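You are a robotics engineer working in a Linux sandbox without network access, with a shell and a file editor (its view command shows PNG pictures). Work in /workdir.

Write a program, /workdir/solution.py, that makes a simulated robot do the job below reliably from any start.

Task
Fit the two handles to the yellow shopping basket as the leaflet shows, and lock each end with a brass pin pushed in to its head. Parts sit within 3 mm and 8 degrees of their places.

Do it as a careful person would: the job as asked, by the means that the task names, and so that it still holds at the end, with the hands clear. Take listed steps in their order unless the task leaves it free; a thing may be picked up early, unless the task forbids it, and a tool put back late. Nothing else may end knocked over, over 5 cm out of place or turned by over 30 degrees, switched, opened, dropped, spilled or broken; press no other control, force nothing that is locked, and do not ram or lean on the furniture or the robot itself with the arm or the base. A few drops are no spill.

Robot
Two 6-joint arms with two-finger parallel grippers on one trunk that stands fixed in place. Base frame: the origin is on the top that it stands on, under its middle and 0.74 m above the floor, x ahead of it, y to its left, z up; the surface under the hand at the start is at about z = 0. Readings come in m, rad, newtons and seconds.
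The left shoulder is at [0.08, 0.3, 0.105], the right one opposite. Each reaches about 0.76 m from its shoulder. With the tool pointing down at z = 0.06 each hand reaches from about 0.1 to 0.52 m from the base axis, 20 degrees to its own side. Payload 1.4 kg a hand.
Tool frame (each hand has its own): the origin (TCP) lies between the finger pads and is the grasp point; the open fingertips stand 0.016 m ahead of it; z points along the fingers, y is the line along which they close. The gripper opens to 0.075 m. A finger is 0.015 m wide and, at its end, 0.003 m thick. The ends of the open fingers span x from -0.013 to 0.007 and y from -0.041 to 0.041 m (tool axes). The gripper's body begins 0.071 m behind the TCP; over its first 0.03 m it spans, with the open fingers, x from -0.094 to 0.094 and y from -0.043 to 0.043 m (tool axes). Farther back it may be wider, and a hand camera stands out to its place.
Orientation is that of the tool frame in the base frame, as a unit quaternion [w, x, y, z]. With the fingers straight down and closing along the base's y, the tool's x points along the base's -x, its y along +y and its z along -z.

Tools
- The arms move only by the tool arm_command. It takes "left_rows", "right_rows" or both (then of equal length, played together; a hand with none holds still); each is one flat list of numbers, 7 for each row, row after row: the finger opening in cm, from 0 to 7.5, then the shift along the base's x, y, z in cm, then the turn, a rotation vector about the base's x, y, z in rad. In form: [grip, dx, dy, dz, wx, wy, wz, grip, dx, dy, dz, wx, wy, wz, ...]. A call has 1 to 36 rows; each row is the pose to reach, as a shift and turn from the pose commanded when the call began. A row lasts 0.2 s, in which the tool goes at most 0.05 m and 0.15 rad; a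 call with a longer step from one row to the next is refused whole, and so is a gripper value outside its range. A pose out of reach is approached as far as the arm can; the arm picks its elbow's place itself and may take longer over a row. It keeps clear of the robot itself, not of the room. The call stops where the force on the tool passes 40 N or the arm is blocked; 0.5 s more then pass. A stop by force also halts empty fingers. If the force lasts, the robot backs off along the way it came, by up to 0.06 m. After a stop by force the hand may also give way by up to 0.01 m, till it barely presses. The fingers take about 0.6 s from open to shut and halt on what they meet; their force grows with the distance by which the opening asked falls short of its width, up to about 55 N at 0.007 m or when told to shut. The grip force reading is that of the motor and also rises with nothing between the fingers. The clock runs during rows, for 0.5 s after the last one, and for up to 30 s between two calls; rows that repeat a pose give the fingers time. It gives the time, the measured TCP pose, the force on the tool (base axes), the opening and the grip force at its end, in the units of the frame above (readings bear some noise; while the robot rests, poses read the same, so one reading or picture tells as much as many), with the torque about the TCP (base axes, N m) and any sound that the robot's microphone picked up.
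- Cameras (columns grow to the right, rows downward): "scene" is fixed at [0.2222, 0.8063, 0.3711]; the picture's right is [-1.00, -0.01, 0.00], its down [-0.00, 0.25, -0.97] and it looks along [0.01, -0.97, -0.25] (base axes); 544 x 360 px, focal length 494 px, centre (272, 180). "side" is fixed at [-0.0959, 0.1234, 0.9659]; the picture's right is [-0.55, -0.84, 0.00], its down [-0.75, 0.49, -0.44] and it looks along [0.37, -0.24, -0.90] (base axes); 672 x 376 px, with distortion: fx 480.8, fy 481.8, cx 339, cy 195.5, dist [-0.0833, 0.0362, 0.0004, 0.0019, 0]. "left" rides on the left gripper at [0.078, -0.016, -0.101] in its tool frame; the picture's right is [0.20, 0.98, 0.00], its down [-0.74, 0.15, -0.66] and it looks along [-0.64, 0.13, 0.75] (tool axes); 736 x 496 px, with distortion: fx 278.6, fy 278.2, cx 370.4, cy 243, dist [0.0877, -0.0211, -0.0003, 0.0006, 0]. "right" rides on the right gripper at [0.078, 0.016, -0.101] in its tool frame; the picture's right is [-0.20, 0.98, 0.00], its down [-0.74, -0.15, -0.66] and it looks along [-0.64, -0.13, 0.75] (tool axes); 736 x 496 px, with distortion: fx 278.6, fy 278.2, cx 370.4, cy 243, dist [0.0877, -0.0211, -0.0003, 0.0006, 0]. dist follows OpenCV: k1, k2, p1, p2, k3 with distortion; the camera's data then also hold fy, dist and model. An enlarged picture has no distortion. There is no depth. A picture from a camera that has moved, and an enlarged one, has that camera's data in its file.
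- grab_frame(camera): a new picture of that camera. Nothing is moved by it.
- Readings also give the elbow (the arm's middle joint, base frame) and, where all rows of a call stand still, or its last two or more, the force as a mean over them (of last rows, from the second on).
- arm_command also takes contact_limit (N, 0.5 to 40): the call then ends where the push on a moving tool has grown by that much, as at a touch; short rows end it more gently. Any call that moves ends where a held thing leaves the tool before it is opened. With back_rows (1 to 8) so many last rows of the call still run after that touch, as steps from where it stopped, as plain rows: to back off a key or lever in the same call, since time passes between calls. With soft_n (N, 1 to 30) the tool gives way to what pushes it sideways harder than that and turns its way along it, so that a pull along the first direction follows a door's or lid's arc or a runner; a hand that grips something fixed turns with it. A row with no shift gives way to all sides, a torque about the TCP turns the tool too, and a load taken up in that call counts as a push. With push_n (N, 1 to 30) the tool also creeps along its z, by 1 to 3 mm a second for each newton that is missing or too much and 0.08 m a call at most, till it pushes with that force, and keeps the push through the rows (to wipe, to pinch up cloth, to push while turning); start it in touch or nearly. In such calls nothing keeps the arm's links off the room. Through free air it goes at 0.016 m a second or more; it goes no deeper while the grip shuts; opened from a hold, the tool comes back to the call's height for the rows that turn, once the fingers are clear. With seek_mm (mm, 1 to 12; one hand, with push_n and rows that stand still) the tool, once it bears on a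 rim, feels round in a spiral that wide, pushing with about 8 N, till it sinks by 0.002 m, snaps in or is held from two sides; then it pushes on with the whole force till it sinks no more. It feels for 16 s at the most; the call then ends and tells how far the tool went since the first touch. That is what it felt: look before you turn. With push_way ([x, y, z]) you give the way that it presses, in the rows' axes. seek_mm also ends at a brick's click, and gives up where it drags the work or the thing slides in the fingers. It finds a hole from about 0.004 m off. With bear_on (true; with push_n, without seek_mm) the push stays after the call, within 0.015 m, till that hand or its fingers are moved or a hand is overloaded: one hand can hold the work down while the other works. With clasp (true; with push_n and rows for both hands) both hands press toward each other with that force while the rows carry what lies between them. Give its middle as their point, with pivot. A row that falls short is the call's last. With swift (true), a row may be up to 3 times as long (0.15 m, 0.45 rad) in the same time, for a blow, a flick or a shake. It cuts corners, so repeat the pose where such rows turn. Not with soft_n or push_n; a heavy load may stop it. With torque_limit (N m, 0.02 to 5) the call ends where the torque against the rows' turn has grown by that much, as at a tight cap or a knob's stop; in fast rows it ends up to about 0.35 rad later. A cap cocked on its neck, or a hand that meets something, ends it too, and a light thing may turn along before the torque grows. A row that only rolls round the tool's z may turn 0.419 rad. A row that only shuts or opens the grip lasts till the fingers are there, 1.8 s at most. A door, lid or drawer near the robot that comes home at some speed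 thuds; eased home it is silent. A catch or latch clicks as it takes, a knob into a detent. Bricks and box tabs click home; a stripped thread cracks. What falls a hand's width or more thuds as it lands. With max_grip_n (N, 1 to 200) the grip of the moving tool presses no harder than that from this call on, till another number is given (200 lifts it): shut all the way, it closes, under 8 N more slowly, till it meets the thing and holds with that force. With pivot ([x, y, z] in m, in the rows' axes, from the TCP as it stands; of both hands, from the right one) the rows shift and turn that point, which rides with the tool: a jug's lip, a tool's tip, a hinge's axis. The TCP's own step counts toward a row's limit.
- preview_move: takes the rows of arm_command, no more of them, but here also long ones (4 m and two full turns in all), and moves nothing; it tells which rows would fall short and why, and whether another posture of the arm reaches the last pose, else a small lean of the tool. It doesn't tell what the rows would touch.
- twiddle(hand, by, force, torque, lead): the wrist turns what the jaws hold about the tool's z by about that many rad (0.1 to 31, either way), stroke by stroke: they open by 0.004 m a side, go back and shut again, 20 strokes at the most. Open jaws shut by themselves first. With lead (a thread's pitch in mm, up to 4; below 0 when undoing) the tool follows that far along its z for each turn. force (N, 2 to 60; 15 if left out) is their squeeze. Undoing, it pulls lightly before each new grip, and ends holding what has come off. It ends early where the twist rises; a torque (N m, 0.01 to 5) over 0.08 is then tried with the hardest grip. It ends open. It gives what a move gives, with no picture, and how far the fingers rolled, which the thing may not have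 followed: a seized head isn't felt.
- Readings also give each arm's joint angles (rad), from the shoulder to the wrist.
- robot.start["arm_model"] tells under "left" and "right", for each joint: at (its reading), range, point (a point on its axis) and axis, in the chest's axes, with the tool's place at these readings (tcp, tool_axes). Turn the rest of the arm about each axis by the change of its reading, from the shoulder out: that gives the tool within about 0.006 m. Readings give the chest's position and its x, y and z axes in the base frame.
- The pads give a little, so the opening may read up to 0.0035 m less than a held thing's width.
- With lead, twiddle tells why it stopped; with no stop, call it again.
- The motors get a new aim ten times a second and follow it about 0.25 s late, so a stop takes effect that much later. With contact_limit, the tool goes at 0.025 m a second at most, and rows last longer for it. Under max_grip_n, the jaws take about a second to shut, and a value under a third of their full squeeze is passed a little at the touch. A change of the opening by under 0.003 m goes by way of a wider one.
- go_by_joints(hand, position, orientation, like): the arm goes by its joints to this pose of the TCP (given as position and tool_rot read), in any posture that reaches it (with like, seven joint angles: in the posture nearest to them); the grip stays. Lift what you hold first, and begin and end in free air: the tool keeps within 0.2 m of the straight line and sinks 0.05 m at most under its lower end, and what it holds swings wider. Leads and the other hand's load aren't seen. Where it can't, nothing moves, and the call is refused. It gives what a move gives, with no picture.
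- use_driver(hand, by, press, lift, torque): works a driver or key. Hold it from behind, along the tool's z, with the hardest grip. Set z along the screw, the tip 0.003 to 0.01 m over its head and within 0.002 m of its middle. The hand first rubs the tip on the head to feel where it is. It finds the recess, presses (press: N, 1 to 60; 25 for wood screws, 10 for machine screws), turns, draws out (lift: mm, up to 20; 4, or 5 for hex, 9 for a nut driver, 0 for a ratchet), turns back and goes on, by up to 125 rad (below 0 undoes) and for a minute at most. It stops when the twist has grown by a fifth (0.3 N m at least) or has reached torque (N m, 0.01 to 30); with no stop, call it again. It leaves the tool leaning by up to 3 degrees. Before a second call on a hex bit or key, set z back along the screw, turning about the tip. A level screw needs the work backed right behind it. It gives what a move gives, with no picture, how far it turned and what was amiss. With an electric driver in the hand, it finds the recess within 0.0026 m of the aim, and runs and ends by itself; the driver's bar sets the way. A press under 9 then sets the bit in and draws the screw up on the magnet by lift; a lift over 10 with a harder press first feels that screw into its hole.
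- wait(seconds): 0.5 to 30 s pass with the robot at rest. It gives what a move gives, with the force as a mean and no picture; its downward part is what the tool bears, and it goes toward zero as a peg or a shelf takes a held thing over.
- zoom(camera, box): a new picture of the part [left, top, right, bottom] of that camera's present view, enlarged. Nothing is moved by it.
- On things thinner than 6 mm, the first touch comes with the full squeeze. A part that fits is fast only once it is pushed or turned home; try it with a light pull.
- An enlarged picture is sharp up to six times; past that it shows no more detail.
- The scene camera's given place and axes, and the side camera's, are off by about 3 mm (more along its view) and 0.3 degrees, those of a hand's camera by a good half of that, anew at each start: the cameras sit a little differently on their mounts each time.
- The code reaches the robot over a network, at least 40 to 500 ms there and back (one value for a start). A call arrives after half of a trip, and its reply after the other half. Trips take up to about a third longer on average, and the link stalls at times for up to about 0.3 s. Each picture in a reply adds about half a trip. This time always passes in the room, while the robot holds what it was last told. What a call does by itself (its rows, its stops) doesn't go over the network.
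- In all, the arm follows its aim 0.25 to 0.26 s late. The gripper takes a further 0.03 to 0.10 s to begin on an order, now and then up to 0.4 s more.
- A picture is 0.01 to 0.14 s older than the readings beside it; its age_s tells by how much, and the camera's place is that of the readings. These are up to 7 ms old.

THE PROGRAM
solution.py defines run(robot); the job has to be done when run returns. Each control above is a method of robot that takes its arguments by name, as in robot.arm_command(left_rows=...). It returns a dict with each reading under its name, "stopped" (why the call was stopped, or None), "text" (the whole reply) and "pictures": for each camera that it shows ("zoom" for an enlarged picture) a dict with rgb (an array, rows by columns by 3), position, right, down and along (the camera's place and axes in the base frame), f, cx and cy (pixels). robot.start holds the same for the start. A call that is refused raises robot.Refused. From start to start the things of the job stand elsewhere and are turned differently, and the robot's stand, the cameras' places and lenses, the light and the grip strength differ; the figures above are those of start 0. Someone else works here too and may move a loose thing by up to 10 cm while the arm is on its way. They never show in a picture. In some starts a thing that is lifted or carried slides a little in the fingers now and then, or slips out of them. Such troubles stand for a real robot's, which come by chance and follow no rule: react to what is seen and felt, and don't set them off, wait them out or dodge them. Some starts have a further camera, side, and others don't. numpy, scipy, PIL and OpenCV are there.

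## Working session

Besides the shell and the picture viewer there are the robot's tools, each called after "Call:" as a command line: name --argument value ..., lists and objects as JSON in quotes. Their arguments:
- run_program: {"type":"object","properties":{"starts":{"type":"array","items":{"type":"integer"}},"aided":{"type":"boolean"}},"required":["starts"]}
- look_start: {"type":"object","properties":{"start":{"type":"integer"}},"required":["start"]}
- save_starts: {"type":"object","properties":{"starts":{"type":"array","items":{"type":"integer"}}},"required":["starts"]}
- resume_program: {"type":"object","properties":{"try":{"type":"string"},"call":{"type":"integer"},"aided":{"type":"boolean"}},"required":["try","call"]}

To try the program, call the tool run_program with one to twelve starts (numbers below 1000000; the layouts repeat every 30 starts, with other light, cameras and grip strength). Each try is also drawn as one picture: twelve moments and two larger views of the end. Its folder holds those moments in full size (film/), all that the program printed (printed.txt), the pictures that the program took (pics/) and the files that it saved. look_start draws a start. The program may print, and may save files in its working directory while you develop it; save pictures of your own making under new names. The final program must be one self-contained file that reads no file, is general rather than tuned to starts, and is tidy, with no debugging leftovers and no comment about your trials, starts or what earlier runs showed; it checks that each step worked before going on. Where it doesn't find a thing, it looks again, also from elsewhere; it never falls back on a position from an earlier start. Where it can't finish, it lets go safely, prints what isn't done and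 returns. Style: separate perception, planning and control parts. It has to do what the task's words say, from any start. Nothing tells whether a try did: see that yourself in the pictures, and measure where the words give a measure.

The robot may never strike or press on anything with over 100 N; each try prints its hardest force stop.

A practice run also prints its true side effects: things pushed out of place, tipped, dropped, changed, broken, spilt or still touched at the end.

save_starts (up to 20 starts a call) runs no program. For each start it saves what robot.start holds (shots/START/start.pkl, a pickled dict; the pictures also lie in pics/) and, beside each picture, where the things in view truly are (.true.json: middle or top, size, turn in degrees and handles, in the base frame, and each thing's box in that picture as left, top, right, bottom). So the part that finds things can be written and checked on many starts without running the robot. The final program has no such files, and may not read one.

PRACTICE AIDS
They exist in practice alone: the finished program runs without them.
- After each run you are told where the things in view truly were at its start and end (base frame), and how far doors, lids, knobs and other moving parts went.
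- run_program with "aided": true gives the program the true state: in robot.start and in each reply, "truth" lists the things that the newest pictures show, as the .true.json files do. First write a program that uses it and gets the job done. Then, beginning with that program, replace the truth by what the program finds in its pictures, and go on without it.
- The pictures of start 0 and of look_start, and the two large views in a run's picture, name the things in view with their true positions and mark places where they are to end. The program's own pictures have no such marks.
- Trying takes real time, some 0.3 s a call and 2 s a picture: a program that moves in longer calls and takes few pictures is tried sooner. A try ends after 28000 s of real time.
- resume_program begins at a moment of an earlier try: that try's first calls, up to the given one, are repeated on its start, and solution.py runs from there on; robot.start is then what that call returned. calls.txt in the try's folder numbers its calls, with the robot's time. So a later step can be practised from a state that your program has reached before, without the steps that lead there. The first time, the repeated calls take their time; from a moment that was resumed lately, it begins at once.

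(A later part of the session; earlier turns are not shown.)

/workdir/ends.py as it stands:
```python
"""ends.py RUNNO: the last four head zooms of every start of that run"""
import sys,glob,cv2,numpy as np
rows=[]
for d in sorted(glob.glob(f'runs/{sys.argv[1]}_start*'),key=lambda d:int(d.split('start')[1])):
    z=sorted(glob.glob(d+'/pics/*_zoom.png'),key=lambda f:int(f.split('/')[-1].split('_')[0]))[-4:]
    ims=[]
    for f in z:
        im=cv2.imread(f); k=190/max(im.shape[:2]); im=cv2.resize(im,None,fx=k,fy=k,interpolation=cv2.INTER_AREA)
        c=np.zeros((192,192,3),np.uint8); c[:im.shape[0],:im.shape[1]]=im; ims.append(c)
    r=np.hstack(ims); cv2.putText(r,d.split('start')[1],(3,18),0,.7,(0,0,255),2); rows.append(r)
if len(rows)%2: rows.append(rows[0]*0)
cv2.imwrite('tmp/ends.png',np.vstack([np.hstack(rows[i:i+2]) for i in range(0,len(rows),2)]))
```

```bash
cd /workdir && cat src/75_lookout.py src/56_views.py; python ends.py 040
```

```text
# =============================================================================
# Control: both arms, and looking about
# =============================================================================

class Station:
    """Both arms and what is known of the table."""

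    def __init__(self, robot):
        self.rng = np.random.default_rng(0)
        self.calibration = Calibration()
        self.arms = {side: Arm(robot, name, self.calibration) for name, side in SIDES.items()}
        self.scene = Scene()
        self.failed, self.daring = [], 0.0

    def planner(self):
        return Planner(self.scene, {side: self.calibration.offsets(side) for side in self.arms}, self.rng, self.failed, self.daring)

    def other(self, arm):
        return self.arms[-arm.side]

    def space(self, arm):
        return arm.space(self.scene.obstacles(), self.other(arm).boxes())

    # ---- free moves

    def path(self, arm, joints):
        """A free way to the posture, or None. What the hand carries passes over the basket only if it has to."""
        space = self.space(arm)
        choices = [(space, 0.018), (space, 0.009)]
        if len(arm.load) and self.scene.basket is not None:
            choices.insert(0, (replace(space, barred=[basket_mouth(self.scene.basket)]), 0.018))
        paths = (space.path(arm.joints, joints, margin, self.rng) for space, margin in choices)
        return next(filter(None, paths), None)

    def move(self, arm, joints):
        path = self.path(arm, joints) if joint_room(joints) > -0.1 else None
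        if path is None:
            raise Stuck(f"no free way for the {arm.name} arm")
        arm.travel(path)

    def move_to(self, arm, tool):
        self.move(arm, joints_for(arm.side, tool))

    def rest(self, arm):
        if np.abs(arm.joints - rest_joints(arm.side)).max() > 0.1:
            self.move(arm, rest_joints(arm.side))

    def bring_out(self, side):
        """The arm on that side, with the other one out of its way."""
        self.rest(self.arms[-side])
        return self.arms[side]

    def go_to_view(self, arm, views, scores):
        """Brings the camera to the best place that it can get to, and gives that place's index or None."""
        for index in views.ranked(scores, self.space(arm), arm.joints)[:4]:
            path = self.path(arm, views.joints[index])
            if path is not None:
                arm.travel(path, strict=False)
                return index
        return None

    # ---- looking

    def picture(self, arm):
        picture = arm.picture()
        picture.cover([box.corners() for box in self.other(arm).body() + arm.body()[:2]], 0.02)
        return picture

    def look(self, arm, touched=False):
        """A picture, and the basket as seen in it or None. It learns from the basket, which may have been touched.

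        A sight that is at odds with what is known is repeated before it is believed.
        """
        for repeated in (False, True):
            picture, before = self.picture(arm), self.scene.basket
            fit = locate_basket(picture.without(self.scene.on_basket()), before)
            if not is_basket(fit):
                trace('no basket', '%.2f' % fit.likeness, fit.edges)
                return picture, None
            seen = inverse(picture.camera) @ fit.frame
            for moved in (True,) if touched or before is None else (False, True) if repeated else (False,):
                if self.calibration.sight(arm.side, arm.angles, arm.given_mount, seen, fit.information, moved):
                    if not moved:
                        self.scene.drift(self.calibration.basket @ inverse(before))
                    self.scene.basket, picture.camera = self.calibration.basket, arm.camera
                    trace('look', arm.name, '%.2f' % fit.likeness, fit.edges, 'chi %.1f' % self.calibration.surprise, self.scene.basket)
                    return picture, picture.camera @ seen
                trace('ODD', arm.name, '%.2f' % fit.likeness, fit.edges, 'chi %.1f' % self.calibration.surprise, fit.frame)
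            arm.pause()
        return picture, None if before is None else fit.frame

    def look_at_basket(self, arm, touched=False):
        for _ in range(2):
            picture, basket = self.look(arm, touched)
            if basket is not None:
                return picture, basket
        raise Stuck("the basket is not in sight")

    def brass_at(self, arm, picture, place):
        """An enlarged picture of the place, and the pixels of the brass patch there."""
        zoom = arm.zoom(picture, place + 0.028 * CUBE).among([*self.scene.basket_parts(), *map(holder_box, self.scene.holders)])
        return zoom, brass_patch(zoom, place)

    def sight_pin(self, arm, picture, guess):
        """The fit of a pin at about that pose; None if no brass shows there."""
        zoom, patch = self.brass_at(arm, picture, guess[:3, 3])
        if not len(patch):
            return None
        fit = fit_hanging_pin(zoom, patch) if hangs(guess) else fit_lying_pin(zoom, patch, [yaw_of(guess)])
        trace('pin', '%.2f' % fit.likeness, fit.edges, fit.frame)
        return fit

    def sight_holder(self, picture, holder):
        """Puts the holder's place right, if the picture shows it well."""
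        fit = fit_holder([picture.without([basket_hull(self.scene.basket)])], holder)
        trace('holder', '%.2f' % fit.likeness, fit.edges, inverse(holder) @ fit.frame)
        if fit.likeness > 0.85 and fit.edges >= 25:
            holder[:] = fit.frame

    def watch(self, arms, eyes, points, worth):
        """Brings a hand's camera to one of the eyes, with the points and the basket in sight. Gives that arm.

        Worth rates viewpoints apart from that.
        """
        for arm in arms:
            views = Viewpoints(arm.side, arm.mount, arm.lens, aimed_postures(arm.side, arm.mount, eyes, points.mean(0), self.rng))
            if len(views.joints):
                idle = self.other(arm).body()
                shown = views.sees(points, [basket_hull(self.scene.basket), *self.scene.on_basket_except(points), *idle]).mean(1)
                scores = ramp(shown, 0.5, 1) * ramp(views.sees_basket(self.scene.basket, idle), 0.3, 0.9) * worth(views)
                if self.go_to_view(arm, views, scores) is not None:
                    return arm
        raise Stuck("no place to look from")

    def watch_handle(self, arms, handle):
        angles = np.linspace(0, np.pi, 7)
        points = carry(handle, np.r_[np.c_[np.cos(angles), 0 * angles, np.sin(angles)] * SOCKET_X + ARCH_Z * EZ,
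                                     [(SOCKET_X, 0, 0.045), (-SOCKET_X, 0, 0.045)]])
        alike = self.scene.on_basket_except(points) + [box for other in self.scene.handles for box in handle_boxes(other)]

        def worth(views):
            sight = views.eyes - points.mean(0)
            facing = np.abs(unit(sight) @ handle[:3, 1]) / length(sight)
            return facing * views.apart_from(alike, points) ** 3 * (0.5 + views.apart_from(list(map(holder_box, self.scene.holders)), points))

        return self.watch(arms, handle_eyes(handle, self.rng), points, worth)

    def sight_handle(self, arm, picture, guess, spread=UPRIGHT):
        """The handle that is at about that pose, or None."""
        picture = picture.among(basket_boxes(self.scene.basket) + list(map(holder_box, self.scene.holders)))
        zoom = arm.zoom(picture, carry(guess, CUBE * (0.065, 0.005, 0.065) + 0.06 * EZ))
        fit = fit_handle([zoom.without([box_between(self.scene.basket, *ends) for ends in socket_boxes()], 0.005)], guess, spread)
        trace('handle', '%.2f' % fit.likeness, fit.edges, inverse(guess) @ fit.frame)
        return fit.frame if fit.likeness > 0.45 and fit.edges >= 25 else None

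    def height_of_handle(self, arm, face):
        """How far the handle on that side is above its seat, at its higher end; None if there is none."""
        picture, basket = self.look_at_basket(arm)
        for height in (0, HANDLE_HOVER / 2):
            handle = self.sight_handle(arm, picture, shifted(seat(basket, face), height * EZ))
            if handle is not None:
                return carry(inverse(seat(basket, face)) @ handle, LEG_ENDS)[:, 2].max()
        return None

    def sight_seat(self, arms, face):
        return self.height_of_handle(self.watch_handle(arms, seat(self.scene.basket, face)), face)

    def sight_head(self, arms, socket):
        """The pose, in the basket's frame, of the pin in that socket; None if none shows."""
        home = hole(self.scene.basket, *socket)
        points = carry(home, CUBE * (10 * MM, 5 * MM, 0) + (-4 * MM, 0, HEAD_RADIUS))
        below = replace(self.scene, fitted=[], pinned=[])

        def worth(views):
            clear = views.sees(points, [box for face in self.scene.fitted for box in handle_boxes(seat(self.scene.basket, face))]).all(1)
            return clear * (0.3 + bare_behind(views.eyes[:, None], points, below, [])) / length(views.eyes - home[:3, 3])

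        arm = self.watch(arms, around(self.rng, home, (-0.045, -0.09, 0.1), (0.03, 0.09, 0.2)), points, worth)
        picture, basket = self.look_at_basket(arm)
        home = hole(basket, *socket)
        zoom = arm.zoom(picture, carry(home, 0.022 * CUBE - 4 * MM * EX))
        fit = fit_head(zoom.among([box for face in self.scene.fitted for box in handle_boxes(seat(basket, face))]), home)
        trace('head', '%.2f' % fit.likeness, fit.edges, inverse(home) @ fit.frame, 'eye', carry(inverse(home), picture.eye), truths('brass pin'))
        return inverse(basket) @ fit.frame if fit.likeness > 0.55 and fit.edges >= 16 else None

    def sight_held_pin(self, arm, near):
        """Looks at the pin in the fingers against the bare table, near that posture. Gives its pose in the camera's axes."""
        blend = self.rng.choice([0, 0, 0.5, 1], (1500, 1))
        joints = near + blend * (arm.joints - near) + self.rng.random((1500, 1)) * self.rng.normal(size=(1500, 6)) * (0.3, 0.3, 0.3, 0.4, 0.4, 0.8)
        views = Viewpoints(arm.side, arm.mount, arm.lens, joints[joint_room(joints) > 0.12])
        around_pin = carry(arm.held.frame, CUBE * (0.022, 0.012, 0.006) + 8 * MM * EX)
        points = placed(tool_frame(arm.side, views.joints), np.c_[around_pin, np.zeros(8)])[..., :3]
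        bare = bare_behind(views.eyes[:, None], points, self.scene, self.other(arm).body())
        beside = basket_mouth(self.scene.basket).distance(points.mean(1)) > 0.025
        if self.go_to_view(arm, views, bare ** 8 * beside / (0.03 + views.travel(near))) is None:
            raise Stuck("no place to look at the pin")
        picture = arm.picture()
        zoom = arm.zoom(picture, carry(arm.tool, around_pin))
        fit = fit_held_pin(zoom, arm.tool @ arm.held.frame, arm.tool)
        trace('held', '%.2f' % fit.likeness, fit.edges, inverse(arm.tool @ arm.held.frame) @ fit.frame)
        if fit.likeness < 0.7:
            raise Stuck("the pin does not show between the fingers")
        arm.held.frame = inverse(arm.tool) @ fit.frame
        return inverse(zoom.camera) @ fit.frame

    # ---- the survey

    def survey_views(self, arm):
        return Viewpoints(arm.side, arm.mount, arm.lens, survey_postures(arm.side, arm.mount, self.rng))

    def get_bearings(self):
        """Finds the basket and looks at it with each hand at several rolls, which tells the arms' errors."""
        for arm in self.arms.values():
            arm.travel([arm.joints, arm.joints - (0, 0.25, 0, 0, 0, 0), rest_joints(arm.side)], strict=False)
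        middle = np.array(list(itertools.product(np.linspace(0.1, 0.45, 6), np.linspace(-0.22, 0.22, 7), (0.05,))))
        for arm in self.arms.values():
            views, sights = self.survey_views(arm), 0
            untried = np.ones(len(views.joints))
            for roll in (-1.5, 0, 1.5, -0.8, 0.8, -1.5, 0):
                points = middle if self.scene.basket is None else basket_hull(self.scene.basket).corners()
                share = views.sees(points, self.other(arm).boxes()).mean(1)
                near = np.minimum(1, 0.36 / length(views.eyes - points.mean(0)))
                rolled = np.exp(-(views.joints[:, 5] - roll * arm.side) ** 2)
                index = self.go_to_view(arm, views, untried * share ** 3 * near * rolled)
                if index is not None:
                    untried[views.travel(views.joints[index]) < 0.08] = 0
                    sights += self.look(arm)[1] is not None
                if sights == 3:
                    break
            self.rest(arm)
        if self.scene.basket is None:
            raise Stuck("the basket was not found")

    def survey(self, thorough):
        """Looks over the whole table and finds all that stands or lies on it; if thorough, also pins that are half hidden."""
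        self.scene = Scene(self.scene.basket, fitted=self.scene.fitted, pinned=self.scene.pinned)
        cells = table_grid(0.025).reshape(-1, 3)
        cells = cells[in_work_area(cells) & np.all([box.distance(cells) > 0.005 for box in ROBOT_BOXES], 0)]
        wanted, tried = np.ones(len(cells)), []
        for arm in self.arms.values():
            views = self.survey_views(arm)
            sight = views.eyes[:, None] - cells
            worth = views.sees(cells, [basket_hull(self.scene.basket), *self.other(arm).body()[2:5]])
            worth = worth * ramp(sight[..., 2] / length(sight), 0.45, 0.8) * ramp(cells[:, 1] * arm.side, -0.15, 0)
            for _ in range(7):
                scores = worth @ wanted
                enough = scores.max() < (14 if len(self.scene.pins) + len(self.scene.pinned) >= 4 else 3)
                index = None if enough else self.go_to_view(arm, views, scores)
                if index is None:
                    break
                picture = self.look(arm)[0].without([basket_hull(self.scene.basket), *self.scene.basket_parts()])
                wanted *= 1 - 0.75 * worth[index] * picture.sees(cells)
                worth[views.travel(views.joints[index]) < 0.05] = 0
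                self.scene.pictures.append(picture)
                self.add_pins(arm, picture, brass_spots(picture, 0.5 if thorough else 1), tried)
            self.rest(arm)
        take_stock(self.scene)

    def add_pins(self, arm, picture, spots, tried):
        """Looks closer at each new brass spot, but twice at most at one that is no pin."""
        for place in spots:
            known = any(length(picture.pixels(place) - picture.pixels(pin[:3, 3])) < 0.02 * picture.focal[0] / length(place - picture.eye)
                        for pin in self.scene.pins)
            if not known and sum(length(place - other) < 0.02 for other in tried) < 2:
                tried.append(place)
                zoom, patch = self.brass_at(arm, picture, place)
                fit = fit_any_pin(zoom, patch) if len(patch) else Fit(np.eye(4))
                trace('spot', '%.2f' % fit.likeness, fit.edges, fit.frame)
                if is_pin(fit) and all(length((fit.frame - other)[:3, 3]) > 0.012 for other in self.scene.pins):
                    self.scene.pins.append(at_rest(fit.frame))


# =============================================================================
# Planning: where to look from
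# =============================================================================

def survey_postures(side, mount, rng):
    """Postures from which the hand's camera looks down at the table."""
    joints = rng.uniform((-1.7, -1.0, 0.9, 0.0, -0.9, -1.9), (0.7, 0.5, 2.4, 1.42, 0.9, 1.9), (30000, 6)) * (side, 1, 1, 1, 1, 1)
    tools = tool_frame(side, joints)
    cameras = tools @ mount
    ahead = cameras[:, :3, :3] @ unit(np.array([0, -0.35, 1]))
    aim = cameras[:, :3, 3] + ahead * (cameras[:, 2, 3:] - 0.05) / np.maximum(-ahead[:, 2:], 1e-3)
    joints = joints[in_work_area(aim) & (tools[:, 2, 3] > 0.15) & (cameras[:, 2, 3] > 0.17)][:2500]
    return joints[Space(side, [], [], OPEN).room(joints) > 0.025]


def aimed_postures(side, mount, eyes, target, rng):
    """Postures with the camera at one of the eyes and the target somewhere in its picture, above the fingers."""
    along = unit(target - eyes)
    right = unit(np.cross(along, rng.normal(size=eyes.shape)))
    aside = Rotation.from_rotvec(rng.uniform((-0.5, -0.5, 0), (-0.1, 0.5, 0), eyes.shape)).as_matrix()
    cameras = np.tile(np.eye(4), (len(eyes), 1, 1))
    cameras[:, :3, :3], cameras[:, :3, 3] = np.stack([right, np.cross(along, right), along], -1) @ aside, eyes
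    joints = joints_for(side, cameras @ inverse(mount))
    return joints[joint_room(joints) > 0.12]


class Viewpoints:
    """Postures of one arm, from which to choose a place for its camera."""

    def __init__(self, side, mount, lens, joints):
        self.joints, self.cameras, self.lens = joints, tool_frame(side, joints) @ mount, lens
        self.eyes = self.cameras[:, :3, 3]

    def sees(self, points, hiding):
        """For each posture and point: whether it shows in the picture, clear of the fingers and the boxes."""
        parts = []
        for cameras in np.array_split(self.cameras, len(self.cameras) * len(points) // 200000 + 1):
            eyes = cameras[:, None, :3, 3]
            seen = self.lens.shows(self.lens.project((points - eyes) @ cameras[:, :3, :3]))
            rows, columns = np.nonzero(seen)
            for box in hiding:
                seen[rows, columns] &= ~box.hides(eyes[rows, 0], points[columns])
            parts.append(seen)
        return np.concatenate(parts)

    def sees_basket(self, basket, hiding):
        """For each posture, the share of the basket that shows."""
        return self.sees(carry(basket_hull(basket).frame, 0.7 * CUBE * basket_hull(basket).half), hiding).mean(1)

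    def apart_from(self, boxes, points):
        """For each posture, the share of the points that have none of the boxes before or behind them."""
        eyes = self.eyes[:, None]
        far = eyes + unit(points - eyes)
        return 1 - np.any([box.hides(eyes, far) for box in boxes] + [np.zeros(far.shape[:2])], 0).mean(1)

    def travel(self, joints):
        return length((self.joints - joints) * JOINT_LEVERS)

    def ranked(self, scores, space, start, margin=0.022):
        """Indices of the free postures that score above zero, best first; near ones are preferred."""
        order = np.argsort(-scores / (1 + 0.5 * self.travel(start)))[:400]
        order = order[scores[order] > 0]
        return order[space.room(self.joints[order], margin) >= margin]


def around(rng, frame, low, high, count=6000):
    return carry(frame, rng.uniform(low, high, (count, 3)))


def handle_eyes(handle, rng):
    """Places that face a handle's flat side from somewhat above."""
    yaw, rise, distance = rng.uniform((-0.85, 0.1, 0.16), (0.85, 0.95, 0.34), (8000, 3)).T
    yaw += np.pi * rng.integers(2, size=len(yaw))
    offsets = distance[:, None] * np.c_[np.sin(yaw) * np.cos(rise), np.cos(yaw) * np.cos(rise), np.sin(rise)]
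    return carry(handle, offsets + ARCH_Z * EZ)


def bare_behind(eyes, points, scene, boxes):
    """For each eye (N, 1, 3), the share of its points behind which only the table top shows."""
    sight = unit(points - eyes)
    ground = eyes + sight * eyes[..., 2:] / np.maximum(-sight[..., 2:], 0.05)
    on_table = (ground[..., 0] > 0) & (ground[..., 0] < 0.6) & (ground[..., 1] < 0.5)
    hidden = [box.hides(eyes, ground) for box in [*scene.obstacles(), basket_hull(scene.basket), *ROBOT_BOXES, *boxes]]
    return (on_table & ~np.any(hidden, 0)).mean(1)
```

View /workdir/runs/040_start318/film.png

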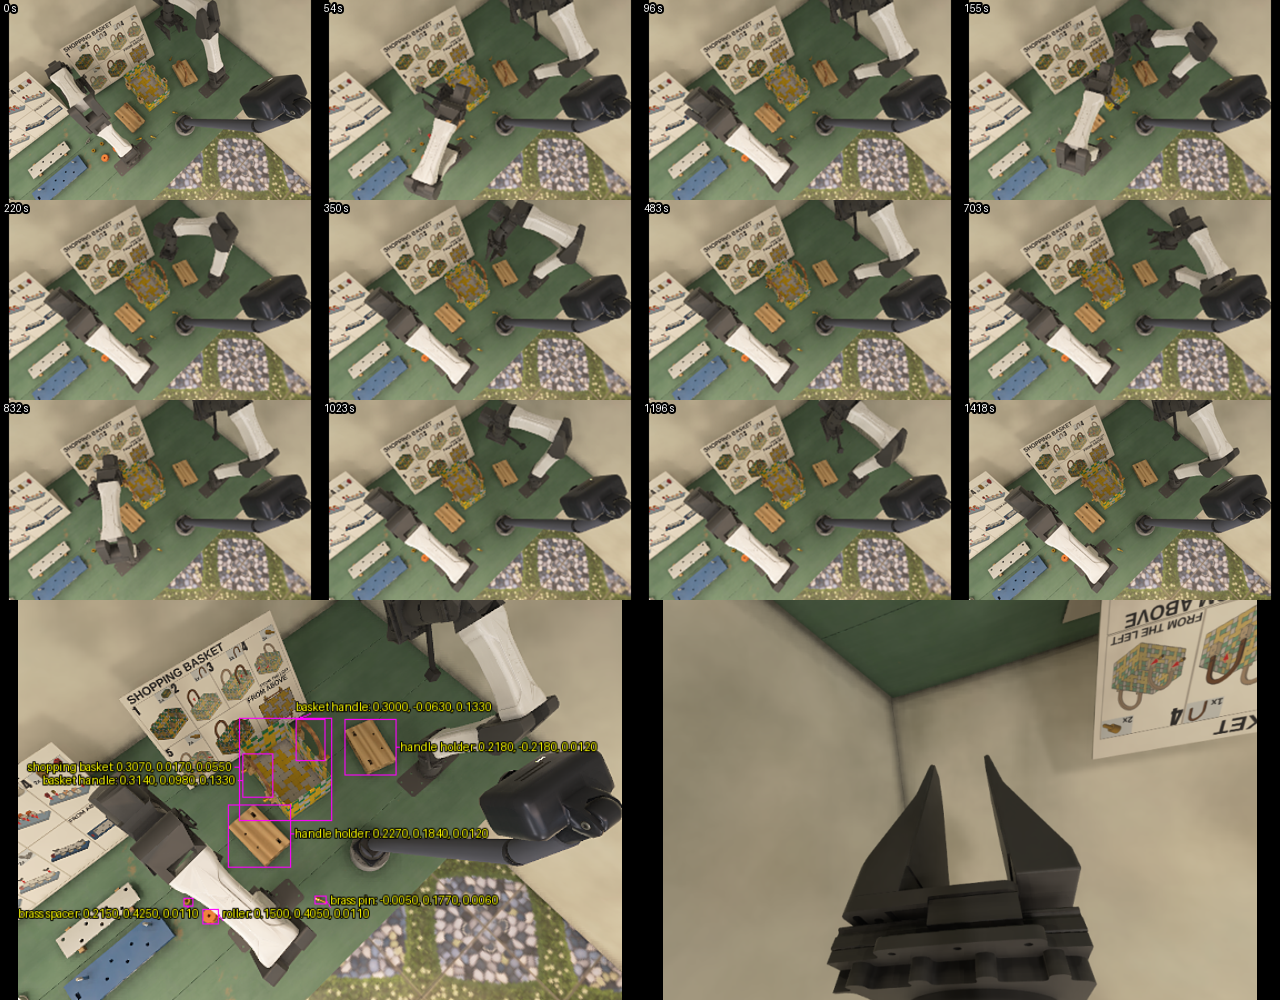

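```bash
cd /workdir && grep -n "in_work_area\|table_grid\|WORK_" src/*.py; cat src/36_table.py; sed -n 1,200p src/62_plans.py
```

```text
src/36_table.py:13:def table_grid(step, height=0.0):
src/36_table.py:18:def in_work_area(points):
src/36_table.py:42:    cells = table_grid(CELL)
src/36_table.py:43:    best, choice = np.max(scores, 0) * in_work_area(cells), np.argmax(scores, 0)
src/36_table.py:61:    seen, wood = votes(pictures, table_grid(CELL, HOLDER_SIZE[2]), wood_colour)
src/36_table.py:90:        self.pictures, self.cells = pictures, table_grid(CELL, 6 * MM)
src/36_table.py:132:    places = places[(areas > 25 * MM ** 2) & (areas < 700 * MM ** 2) & in_work_area(places)]
src/56_views.py:14:    joints = joints[in_work_area(aim) & (tools[:, 2, 3] > 0.15) & (cameras[:, 2, 3] > 0.17)][:2500]
src/62_plans.py:108:        places = places[(self.scene.distance(places) > 0.04) & in_work_area(places)][:count]
src/75_lookout.py:239:        cells = table_grid(0.025).reshape(-1, 3)
src/75_lookout.py:240:        cells = cells[in_work_area(cells) & np.all([box.distance(cells) > 0.005 for box in ROBOT_BOXES], 0)]


# =============================================================================
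# Perception: what stands on the table
# =============================================================================

CELL = 4 * MM
ON_TABLE = np.array([0.02, 0.02, 0.003, 0.01, 0.01, 0.2])
PIN_REACHES = MM * np.array([6, 4, 3, 2, 1, 0.6])
HANGING_Z, TIP_DOWN = HOLDER_SIZE[2] + HEAD_HALF, turn(np.pi / 2 * EY)


def table_grid(step, height=0.0):
    xs, ys = np.meshgrid(np.arange(-0.02, 0.66, step), np.arange(-0.76, 0.64, step), indexing="ij")
    return np.stack([xs, ys, np.full(xs.shape, height)], -1)


def in_work_area(points):
    x, y = points[..., 0], points[..., 1]
    return (x > 0.02) & (x < 0.56) & (np.hypot(x - 0.06, np.abs(y) - 0.22) < 0.5) & (np.abs(y) < 0.55)


def votes(pictures, points, colour):
    """For each point: how many pictures show it, and how many of them in that colour."""
    seen, agreeing = np.zeros((2, *points.shape[:-1]), np.float32)
    for picture in pictures:
        shown = picture.sees(points)
        seen += shown
        agreeing[shown] += colour(picture.colours(points[shown]))
    return seen, agreeing


def best_matches(evidence, pattern, reach, yaws, count):
    """The places, and their scores up to 1, where a map of the table agrees best with a pattern that may be turned."""
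    steps = CELL * np.arange(-int(reach / CELL), int(reach / CELL) + 1)
    around = np.stack([*np.meshgrid(steps, steps, indexing="ij"), np.zeros((len(steps), len(steps)))], -1)
    scores = []
    for yaw in yaws:
        weights = pattern(*np.moveaxis(around @ turn(yaw * EZ), -1, 0)[:2]).astype(np.float32)
        weights /= np.where(weights > 0, 2 * (weights > 0).sum(), 2 * (weights < 0).sum())
        scores.append(cv2.filter2D(evidence.astype(np.float32), -1, weights, borderType=cv2.BORDER_CONSTANT))
    cells = table_grid(CELL)
    best, choice = np.max(scores, 0) * in_work_area(cells), np.argmax(scores, 0)
    for _ in range(count):
        index = np.unravel_index(best.argmax(), best.shape)
        yield upright(*cells[index][:2], yaws[choice[index]]), best[index]
        best = best * (length(cells - cells[index]) > reach)


def holder_pattern(x, y):
    beyond = np.maximum(np.abs(x) - HOLDER_SIZE[0] / 2, np.abs(y) - HOLDER_SIZE[1] / 2)
    return 1.0 * ((beyond < 0) & (beyond > -0.02)) - ((beyond > 0) & (beyond < 0.02))


def leaflet_pattern(x, y):
    inside = (x > 0) & (np.abs(y) < LEAFLET_HALF)
    return 1.0 * (inside & (x < 0.024)) - (~inside & (np.abs(x) < 0.024) & (np.abs(y) < LEAFLET_HALF + 0.04))


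def find_holders(pictures):
    seen, wood = votes(pictures, table_grid(CELL, HOLDER_SIZE[2]), wood_colour)
    evidence = (2 * wood - seen) / (seen + 0.3)
    return [fit_holder(pictures, frame).frame
            for frame, score in best_matches(evidence, holder_pattern, 0.11, np.radians(np.arange(-90, 90, 4)), 2) if score > 0.3]


def fit_holder(pictures, guess):
    fit = fit_outline(HOLDER, pictures, guess, ON_TABLE, MM * np.array([10, 6, 4, 2.5]))
    return replace(fit, frame=upright(*fit.frame[:2, 3], yaw_of(fit.frame)))


def stored(holder):
    """The two places in a holder where its handle may stand."""
    return [holder @ pose((0, side * HOLDER_OFFSET, STORED_Z)) for side in (-1, 1)]


def find_handle(pictures, holder):
    """The handle that stands in the holder, or None."""
    angles = np.linspace(0, np.pi, 25)
    arch = np.c_[SOCKET_X * np.cos(angles), 0 * angles, ARCH_Z + SOCKET_X * np.sin(angles)]
    counts = [np.sum(votes(pictures, carry(place, arch), handle_colour), 1) for place in stored(holder)]
    shares = [agreeing / (seen + 10) for seen, agreeing in counts]
    return stored(holder)[int(np.argmax(shares))] if max(shares) > 0.2 else None


class Ground:
    """What the pictures tell of each cell of the table top: bare, taken by something, or neither."""

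    def __init__(self, pictures, hiding):
        self.pictures, self.cells = pictures, table_grid(CELL, 6 * MM)
        seen, table = votes([picture.among(hiding) for picture in pictures], self.cells, table_colour)
        self.bare = (table > 0.5) & (table > 0.5 * seen)
        self.taken = (seen > 0) & ~self.bare

    def leaflet(self):
        evidence = (1.0 * self.taken - self.bare) * (np.abs(self.cells[..., 1]) < 0.42)
        return next(best_matches(evidence, leaflet_pattern, 0.26, np.radians(np.arange(-24, 25, 2)), 1))[0]

    def right_end(self):
        """How far the table is seen to reach to the right."""
        rows = (self.cells[:, 0, 0] > 0.15) & (self.cells[:, 0, 0] < 0.5)
        return self.cells[0, np.argmax(self.bare[rows].mean(0) > 0.5), 1]

    def clutter(self, known):
        """Boxes around whatever stands on the table apart from the known boxes; close to those, only what reaches in."""
        taken = self.taken & (self.cells[..., 0] > 0.03) & (self.cells[..., 0] < 0.6)
        apart = np.zeros(taken.shape)
        apart[taken] = np.min([box.distance(self.cells[taken]) for box in known], 0)
        cores = cv2.morphologyEx((apart > 0.012).astype(np.uint8), cv2.MORPH_OPEN, np.ones((2, 2), np.uint8), borderValue=0)
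        count, labels = cv2.connectedComponents(cores)
        cores = [(labels == label).astype(np.uint8) for label in range(1, count) if np.sum(labels == label) > 5]
        return [self._box_on(self.cells[cv2.dilate(core, np.ones((5, 5), np.uint8)) * apart > 5 * MM]) for core in cores]

    def _box_on(self, patch):
        """A box on the cells, so high that the table shows above most of them; a narrow thing is not tall."""
        levels = np.arange(0.024, 0.3, 0.004)
        columns = patch[::len(patch) // 150 + 1, None] * (1, 1, 0) + levels[:, None] * EZ
        empty = votes(self.pictures, columns, table_colour)[1] > 0.5
        empty[:, -1] = True
        (x, y), size, degrees = cv2.minAreaRect(patch[:, :2].astype(np.float32))
        height = min(np.percentile(levels[empty.argmax(1)], 70), levels[0] + 3 * min(size))
        half = np.r_[np.add(size, 3 * CELL) / 2, height]
        return Box(upright(x, y, np.radians(degrees)), half, min(0.014, *half))


def brass_spots(picture, whole):
    """Places on the table that show a patch of brass colour of about a pin's size, with at least that share of its edge."""
    brass = ((deep_brass_colour(picture.rgb) > 0.5) & (picture.free > 0)).astype(np.uint8)
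    _, _, stats, middles = cv2.connectedComponentsWithStats(cv2.morphologyEx(brass, cv2.MORPH_CLOSE, np.ones((5, 5))))
    places = picture.on_level(middles, HEAD_RADIUS)
    areas = stats[:, cv2.CC_STAT_AREA] * ((places - picture.eye) @ picture.camera[:3, 2] / picture.focal[0]) ** 2
    places = places[(areas > 25 * MM ** 2) & (areas < 700 * MM ** 2) & in_work_area(places)]
    ring = np.array([(np.cos(angle), np.sin(angle), 0) for angle in np.arange(0, 6.28, 0.2)])
    return [place for place in places if picture.sees(place + 0.014 * ring).mean() >= whole
            and table_colour(picture.colours(place + 0.024 * ring)).mean() > 0.3 * whole]


def brass_patch(picture, place):
    """The pixels of the brass patch that an enlarged picture shows nearest to the place."""
    brass = ((deep_brass_colour(cv2.GaussianBlur(picture.rgb, (0, 0), 1.5)) > 0.5) & (picture.free > 0)).astype(np.uint8)
    scale = picture.focal[0] / length(place - picture.eye)
    _, labels, stats, middles = cv2.connectedComponentsWithStats(cv2.dilate(brass, np.ones((int(3 * MM * scale) | 1,) * 2)))
    misses = np.where(stats[:, cv2.CC_STAT_AREA] > (8 * MM * scale) ** 2, length(middles - picture.pixels(place)), np.inf)
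    misses[0] = 0.025 * scale
    return np.argwhere((labels == misses.argmin()) & (brass > 0))[:, ::-1]


def fit_lying_pin(picture, patch, expected=()):
    """The best fit of a lying pin to the patch. One with an expected yaw is preferred."""
    points = picture.on_level(patch, HEAD_RADIUS)
    middle = points.mean(0)
    along = np.linalg.svd(points - middle, full_matrices=False)[2][0]
    yaws = np.arctan2(along[1], along[0]) + np.array([0, np.pi, 0.5, -0.5, np.pi + 0.5, np.pi - 0.5])
    spread = np.array([0.01, 0.01, 0.002, 0.001, 0.01, 0.5])
    fits = [fit_outline(PIN, [picture], upright(*middle[:2], yaw, HEAD_RADIUS) @ pose(-3 * MM * EX), spread, PIN_REACHES)
            for yaw in (*yaws, *expected)]
    return max(fits, key=lambda fit: fit.edges * (1 + 0.15 * any(abs(wrap(yaw_of(fit.frame) - yaw)) < 0.2 for yaw in expected)))


def fit_hanging_pin(picture, patch):
    """The fit to the patch of a pin that hangs by its head on a holder's edge."""
    guess = pose(picture.on_level(patch, HANGING_Z).mean(0), TIP_DOWN)
    return fit_outline(HEAD, [picture], guess, np.array([0.002, 0.01, 0.01, 0.001, 0.05, 0.05]), PIN_REACHES)


def fit_any_pin(picture, patch):
    fit = fit_lying_pin(picture, patch)
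    return fit if fit.likeness > 0.85 else max(fit, fit_hanging_pin(picture, patch), key=lambda fit: fit.likeness)


def is_pin(fit):
    return fit.likeness > 0.55 and fit.edges >= (25 if hangs(fit.frame) else 45)


def hangs(pin):
    return pin[2, 0] < -0.7


def squared(pin):
    """The pin, exactly level or upright."""
    return pose(pin[:3, 3], TIP_DOWN if hangs(pin) else turn(yaw_of(pin) * EZ))


def at_rest(pin):
    """The pin, exactly level or upright and at its proper height."""
    return shifted(squared(pin), ((HANGING_Z if hangs(pin) else HEAD_RADIUS) - pin[2, 3]) * EZ)


# =============================================================================
# Planning: which hand takes what, how, and where to
# =============================================================================

HANDLE_LIFT, HANDLE_HOVER = 0.03, SOCKET_TOP - SEATED_Z + 5 * MM
# How far a pin is out of its home: well before the hole, and with its tip at the mouth.
PIN_STANDOFF, PIN_HOVER = 0.04, PIN_TIP - HEAD_HALF + 3 * MM
# The same once it is past the mouth, stays in the hole by itself, has entered the handle's leg, and is home.
PAST_MOUTH, SAFE_IN_HOLE, IN_LEG, HOME_WITHIN = 13.5 * MM, 11 * MM, 8 * MM, 1.5 * MM
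SEATED_WITHIN = 2 * MM
LEANS = np.radians([0, 10, -10, 20, -20, 24, -24, 28, -28, 32, -32, 36, -36])
CAMERA_PLACE = np.array([0.078, 0, -0.101])


@dataclass
class Plan:
    """A hand takes a thing with a grip and brings it to the goal."""
    score: float
    side: float = 0.0
    thing: np.ndarray = None
    grip: Grip = None
    goal: np.ndarray = None
    room: float = -1.0

    def __bool__(self):
        return bool(self.score > 0)


NO_PLAN = Plan(-1.0)


def best_of(plans):
    return max(plans, key=lambda plan: plan.score, default=NO_PLAN)


@dataclass
class Planner:
    """Chooses hands, grips and places for a scene, for arms with these joint offsets. The idle arm rests.

    So that a failed choice is not simply repeated, it shuns the tool poses at which a hand has failed more often than
    its patience allows, and daring lets it stray from the best choice by that much room.
    """
    scene: Scene
    offsets: dict
    rng: np.random.Generator
    failed: list = field(default_factory=list)
    daring: float = 0.0
    enough: float = 7 * MM
    worst_grip: float = 8 * MM
    patience: float = 0

    def given(self, **changes):
        return replace(self, scene=replace(self.scene, **changes))

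    def without(self, thing):
        return replace(self, scene=self.scene.without(thing))

    def lenient(self, enough=3 * MM, patience=np.inf):
        return replace(self, enough=enough, worst_grip=np.inf, patience=patience)

    def ever_bolder(self, cramped):
        """This planner, then ones that make do with less room or repeat what has failed; if cramped, with hardly any room."""
        levels = [(7, 0), (5.5, 0), (5.5, 1)] + [(3, 0), (0.5, 0), (3, np.inf)] * cramped
        return [self, *(self.lenient(enough * MM, patience) for enough, patience in levels if self.failed or not patience)]

    def scored(self, room, penalty=0.0):
        """Above zero where the room is enough. The last few millimetres count most."""
        score = 0.05 + room - 2 * np.maximum(0, 8 * MM - room) - penalty + self.daring * self.rng.random(np.shape(room))
        return np.where(room >= self.enough, score, -1.0)

    def untried(self, side, tools):
        """Plenty of room for each tool pose, but none for one like those at which that hand has failed."""
        failures = np.zeros(len(tools))
        for failed in (tool for hand, tool in self.failed if hand == side):
            failures += (length((tools - failed)[:, :3, 3]) < 0.012) & (length(rotvec(tools @ inverse(failed))) < 0.25)
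        return np.where(failures > self.patience, -1, PLENTY)

    def space(self, side, gap, load=np.zeros((0, 4))):
        return Space(side, self.scene.obstacles(), arm_boxes(-side, rest_joints(-side), OPEN), gap, load, self.offsets[side])

    # ---- pins on the table

    def pick_rooms(self, side, pin, grips):
        """The room for each grip; none where the hand's camera would not see the pin on the way down.

        However little room is enough, a finger must not land on a holder.
        """
        holders = [rounded(holder_box(holder), max(0.0, 4.5 * MM - self.enough)) for holder in self.scene.holders]
        beside = self.given(holders=[], others=self.scene.others + holders).without(pin)
        ways = pin @ np.array([grip.way_down for grip in grips])
        eyes = ways[:, 1:, :3, :3] @ (CAMERA_PLACE - 0.016 * side * EY) + ways[:, 1:, :3, 3]
        hidden = self.scene.hides(eyes, pin).all(1)
        rooms = np.where(hidden | (np.array([grip.penalty for grip in grips]) > self.worst_grip), -1, self.untried(side, ways[:, 0]))
        for gap in {gap for grip in grips for gap in (grip.opening, grip.width)}:
            rows = [index for index, grip in enumerate(grips) if gap in (grip.opening, grip.width)]
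            rooms[rows] = beside.space(side, gap).least_room(ways[rows], rooms[rows])
        return rooms

    def can_pick(self, pin):
        choices = [TOP_GRIPS] if hangs(pin) else [PLAIN_GRIPS, PIN_GRIPS]
        return any((self.pick_rooms(side, pin, grips) >= self.enough).any() for grips in choices for side in SIDES.values())

    def spots(self, side, grips, count=700):
        """Places where a pin may be laid for that hand to take with one of the grips, and the room there."""
        places = self.rng.uniform((0.06, -0.45, HEAD_RADIUS), (0.46, 0.3, HEAD_RADIUS), (8 * count, 3))
        places = places[(self.scene.distance(places) > 0.04) & in_work_area(places)][:count]
        spots = np.array([upright(x, y, self.rng.uniform(-np.pi, np.pi), z) for x, y, z in places])
        space = self.space(side, 0.034)
        rooms = np.max([space.least_room(raised(spots @ grip.shut, 0, ABOVE_PIN)) for grip in grips], 0)
        roomy = rooms > self.enough + 3 * MM
        return spots[roomy], rooms[roomy] - 3 * MM

    def lay(self, side, pin, grip, pick_room, spots, rooms):
        """The best of the spots for a pin that is taken with that grip."""
        rooms = self.space(side, grip.opening).least_room(raised(spots @ grip.laid, 0, ABOVE_PIN), rooms)
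        penalties = grip.penalty + 0.01 * length(spots[:, :3, 3] - pin[:3, 3]) + 0.2 * np.maximum(0, 0.016 - rooms)
        scores = self.scored(np.minimum(rooms, pick_room), penalties)
        return Plan(scores.max(), side, pin, grip, spots[scores.argmax()]) if len(spots) else NO_PLAN

    def shift_pin(self, pin, spots, rooms):
        """The best way to bring a pin to one of the spots."""
        plans, grips = [], TOP_GRIPS if hangs(pin) else PIN_GRIPS
        for side in SIDES.values():
            picks = self.pick_rooms(side, pin, grips)
            scores = self.scored(picks, np.array([grip.penalty for grip in grips]))
            for index in np.argsort(-scores)[:24]:
                if scores[index] > max(0, best_of(plans).score + MM):
                    plans.append(self.without(pin).lay(side, pin, grips[index], picks[index], spots, rooms))
        return best_of(plans)

    # ---- pins into their holes

    def insertion(self, side, socket, grip):
        """Brings a pin that is held, or pushed, with that grip into the socket; the goal is leaned about its axis."""
        own_lean = np.arctan(grip.shut[2, 1] / grip.shut[1, 1])
        homes = hole(self.scene.basket, *socket) @ np.array([pose(rotation=turn(lean * EX)) for lean in LEANS - own_lean])
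        ways = drawn_back(homes, 2 * MM, PIN_HOVER, PIN_STANDOFF, axis=EX) @ grip.shut
        space = self.without(self.scene.basket).space(side, grip.width + MM)
        space.obstacles += [replace(box, slack=min(5 * MM, self.enough - 2.5 * MM)) for box in self.scene.basket_parts()]
        rooms = space.least_room(ways, self.untried(side, homes @ grip.shut))
        scores = self.scored(rooms, 6 * MM * np.abs(LEANS))
        return Plan(scores.max(), side, None, grip, homes[scores.argmax()], rooms[scores.argmax()])

    def ways_in(self, socket):
        """Each hand and family of grips that can serve the socket, as (plan, grips), best first."""
        ways = [(self.insertion(side, socket, grips[0]), grips) for side in SIDES.values() for grips in LOCKING_GRIPS]
        return sorted((way for way in ways if way[0]), key=lambda way: -way[0].score)

    def push(self, socket, near=0):
        """Presses a pin home with shut fingers, by choice with the hand on the near side."""
        plans = [self.insertion(side, socket, grip) for side in SIDES.values() for grip in PUSHERS]
        return best_of([replace(plan, score=plan.score + 6 * MM * (plan.side == near) - plan.grip.penalty) for plan in plans if plan])

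    def regrip(self, socket):
        """Takes hold of the pin that stands out of the socket."""
        return next((way for way, _ in self.ways_in(socket)), NO_PLAN)

    def lock(self, socket):
        """Takes a pin as it lies and puts it into the socket."""
        plans = []
        for (way, grips), pin in itertools.product(self.ways_in(socket), itertools.filterfalse(hangs, self.scene.pins)):
            picks = self.pick_rooms(way.side, pin, grips)
            scores = self.scored(np.minimum(picks, way.room), np.array([grip.penalty for grip in grips]) - 0.2 * (picks + way.room))
            plans += [Plan(score, way.side, pin, grip, way.goal, min(pick, way.room)) for score, grip, pick in zip(scores, grips, picks)]
        ranked = sorted(filter(None, plans), key=lambda plan: -plan.score)
        return next((plan for plan in ranked if self.insertion(plan.side, socket, plan.grip)), NO_PLAN)

    def stage(self, socket):
        """Lays a pin so that it can be taken to the socket, or else where the socket's hand can take it at all."""
        ways = self.ways_in(socket)[:3]
        choices = [(way.side, grips[:1], count) for count in (700, 2500) for way, grips in ways]
        for side, grips, count in choices + [(way.side, PLAIN_GRIPS[:2], 400) for way, _ in ways[:1]]:
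            for pin in sorted(self.scene.pins, key=lambda pin: -side * pin[1, 3]):
                plan = self.shift_pin(pin, *self.without(pin).spots(side, grips, count))
                if plan:
                    return plan
        return NO_PLAN

    # ---- handles

    def seating(self, side, grips, goal, rooms):
        """For each grip, the room for bringing a handle to that seat and leaving it there."""
        tools, clear = (goal @ np.array(poses) for poses in zip(*((grip.shut, grip.clear) for grip in grips)))
        ways = np.concatenate([raised(tools, HANDLE_HOVER + 8 * MM, 0), clear[:, None]], 1)
        return self.space(side, grips[0].opening).least_room(ways, rooms)

    def seats(self, face):
        """A handle fits either way round."""
        return [seat(self.scene.basket, face) @ upright(0, 0, yaw) for yaw in (0, np.pi)]

    def fit_handle(self, handle, face):
        """Takes the handle to that side of the basket."""
        plans, rest = [], self.without(handle)
        tools, clear = (handle @ np.array(poses) for poses in zip(*((grip.shut, grip.clear) for grip in HANDLE_GRIPS)))
        penalties = np.array([grip.penalty for grip in HANDLE_GRIPS])
        for side, goal in itertools.product(SIDES.values(), self.seats(face)):
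            ways = np.concatenate([raised(tools, 0, HANDLE_LIFT), clear[:, None]], 1)
            rooms = rest.space(side, HANDLE_GRIPS[0].opening).least_room(ways, rest.seating(side, HANDLE_GRIPS, goal, self.untried(side, tools)))
```

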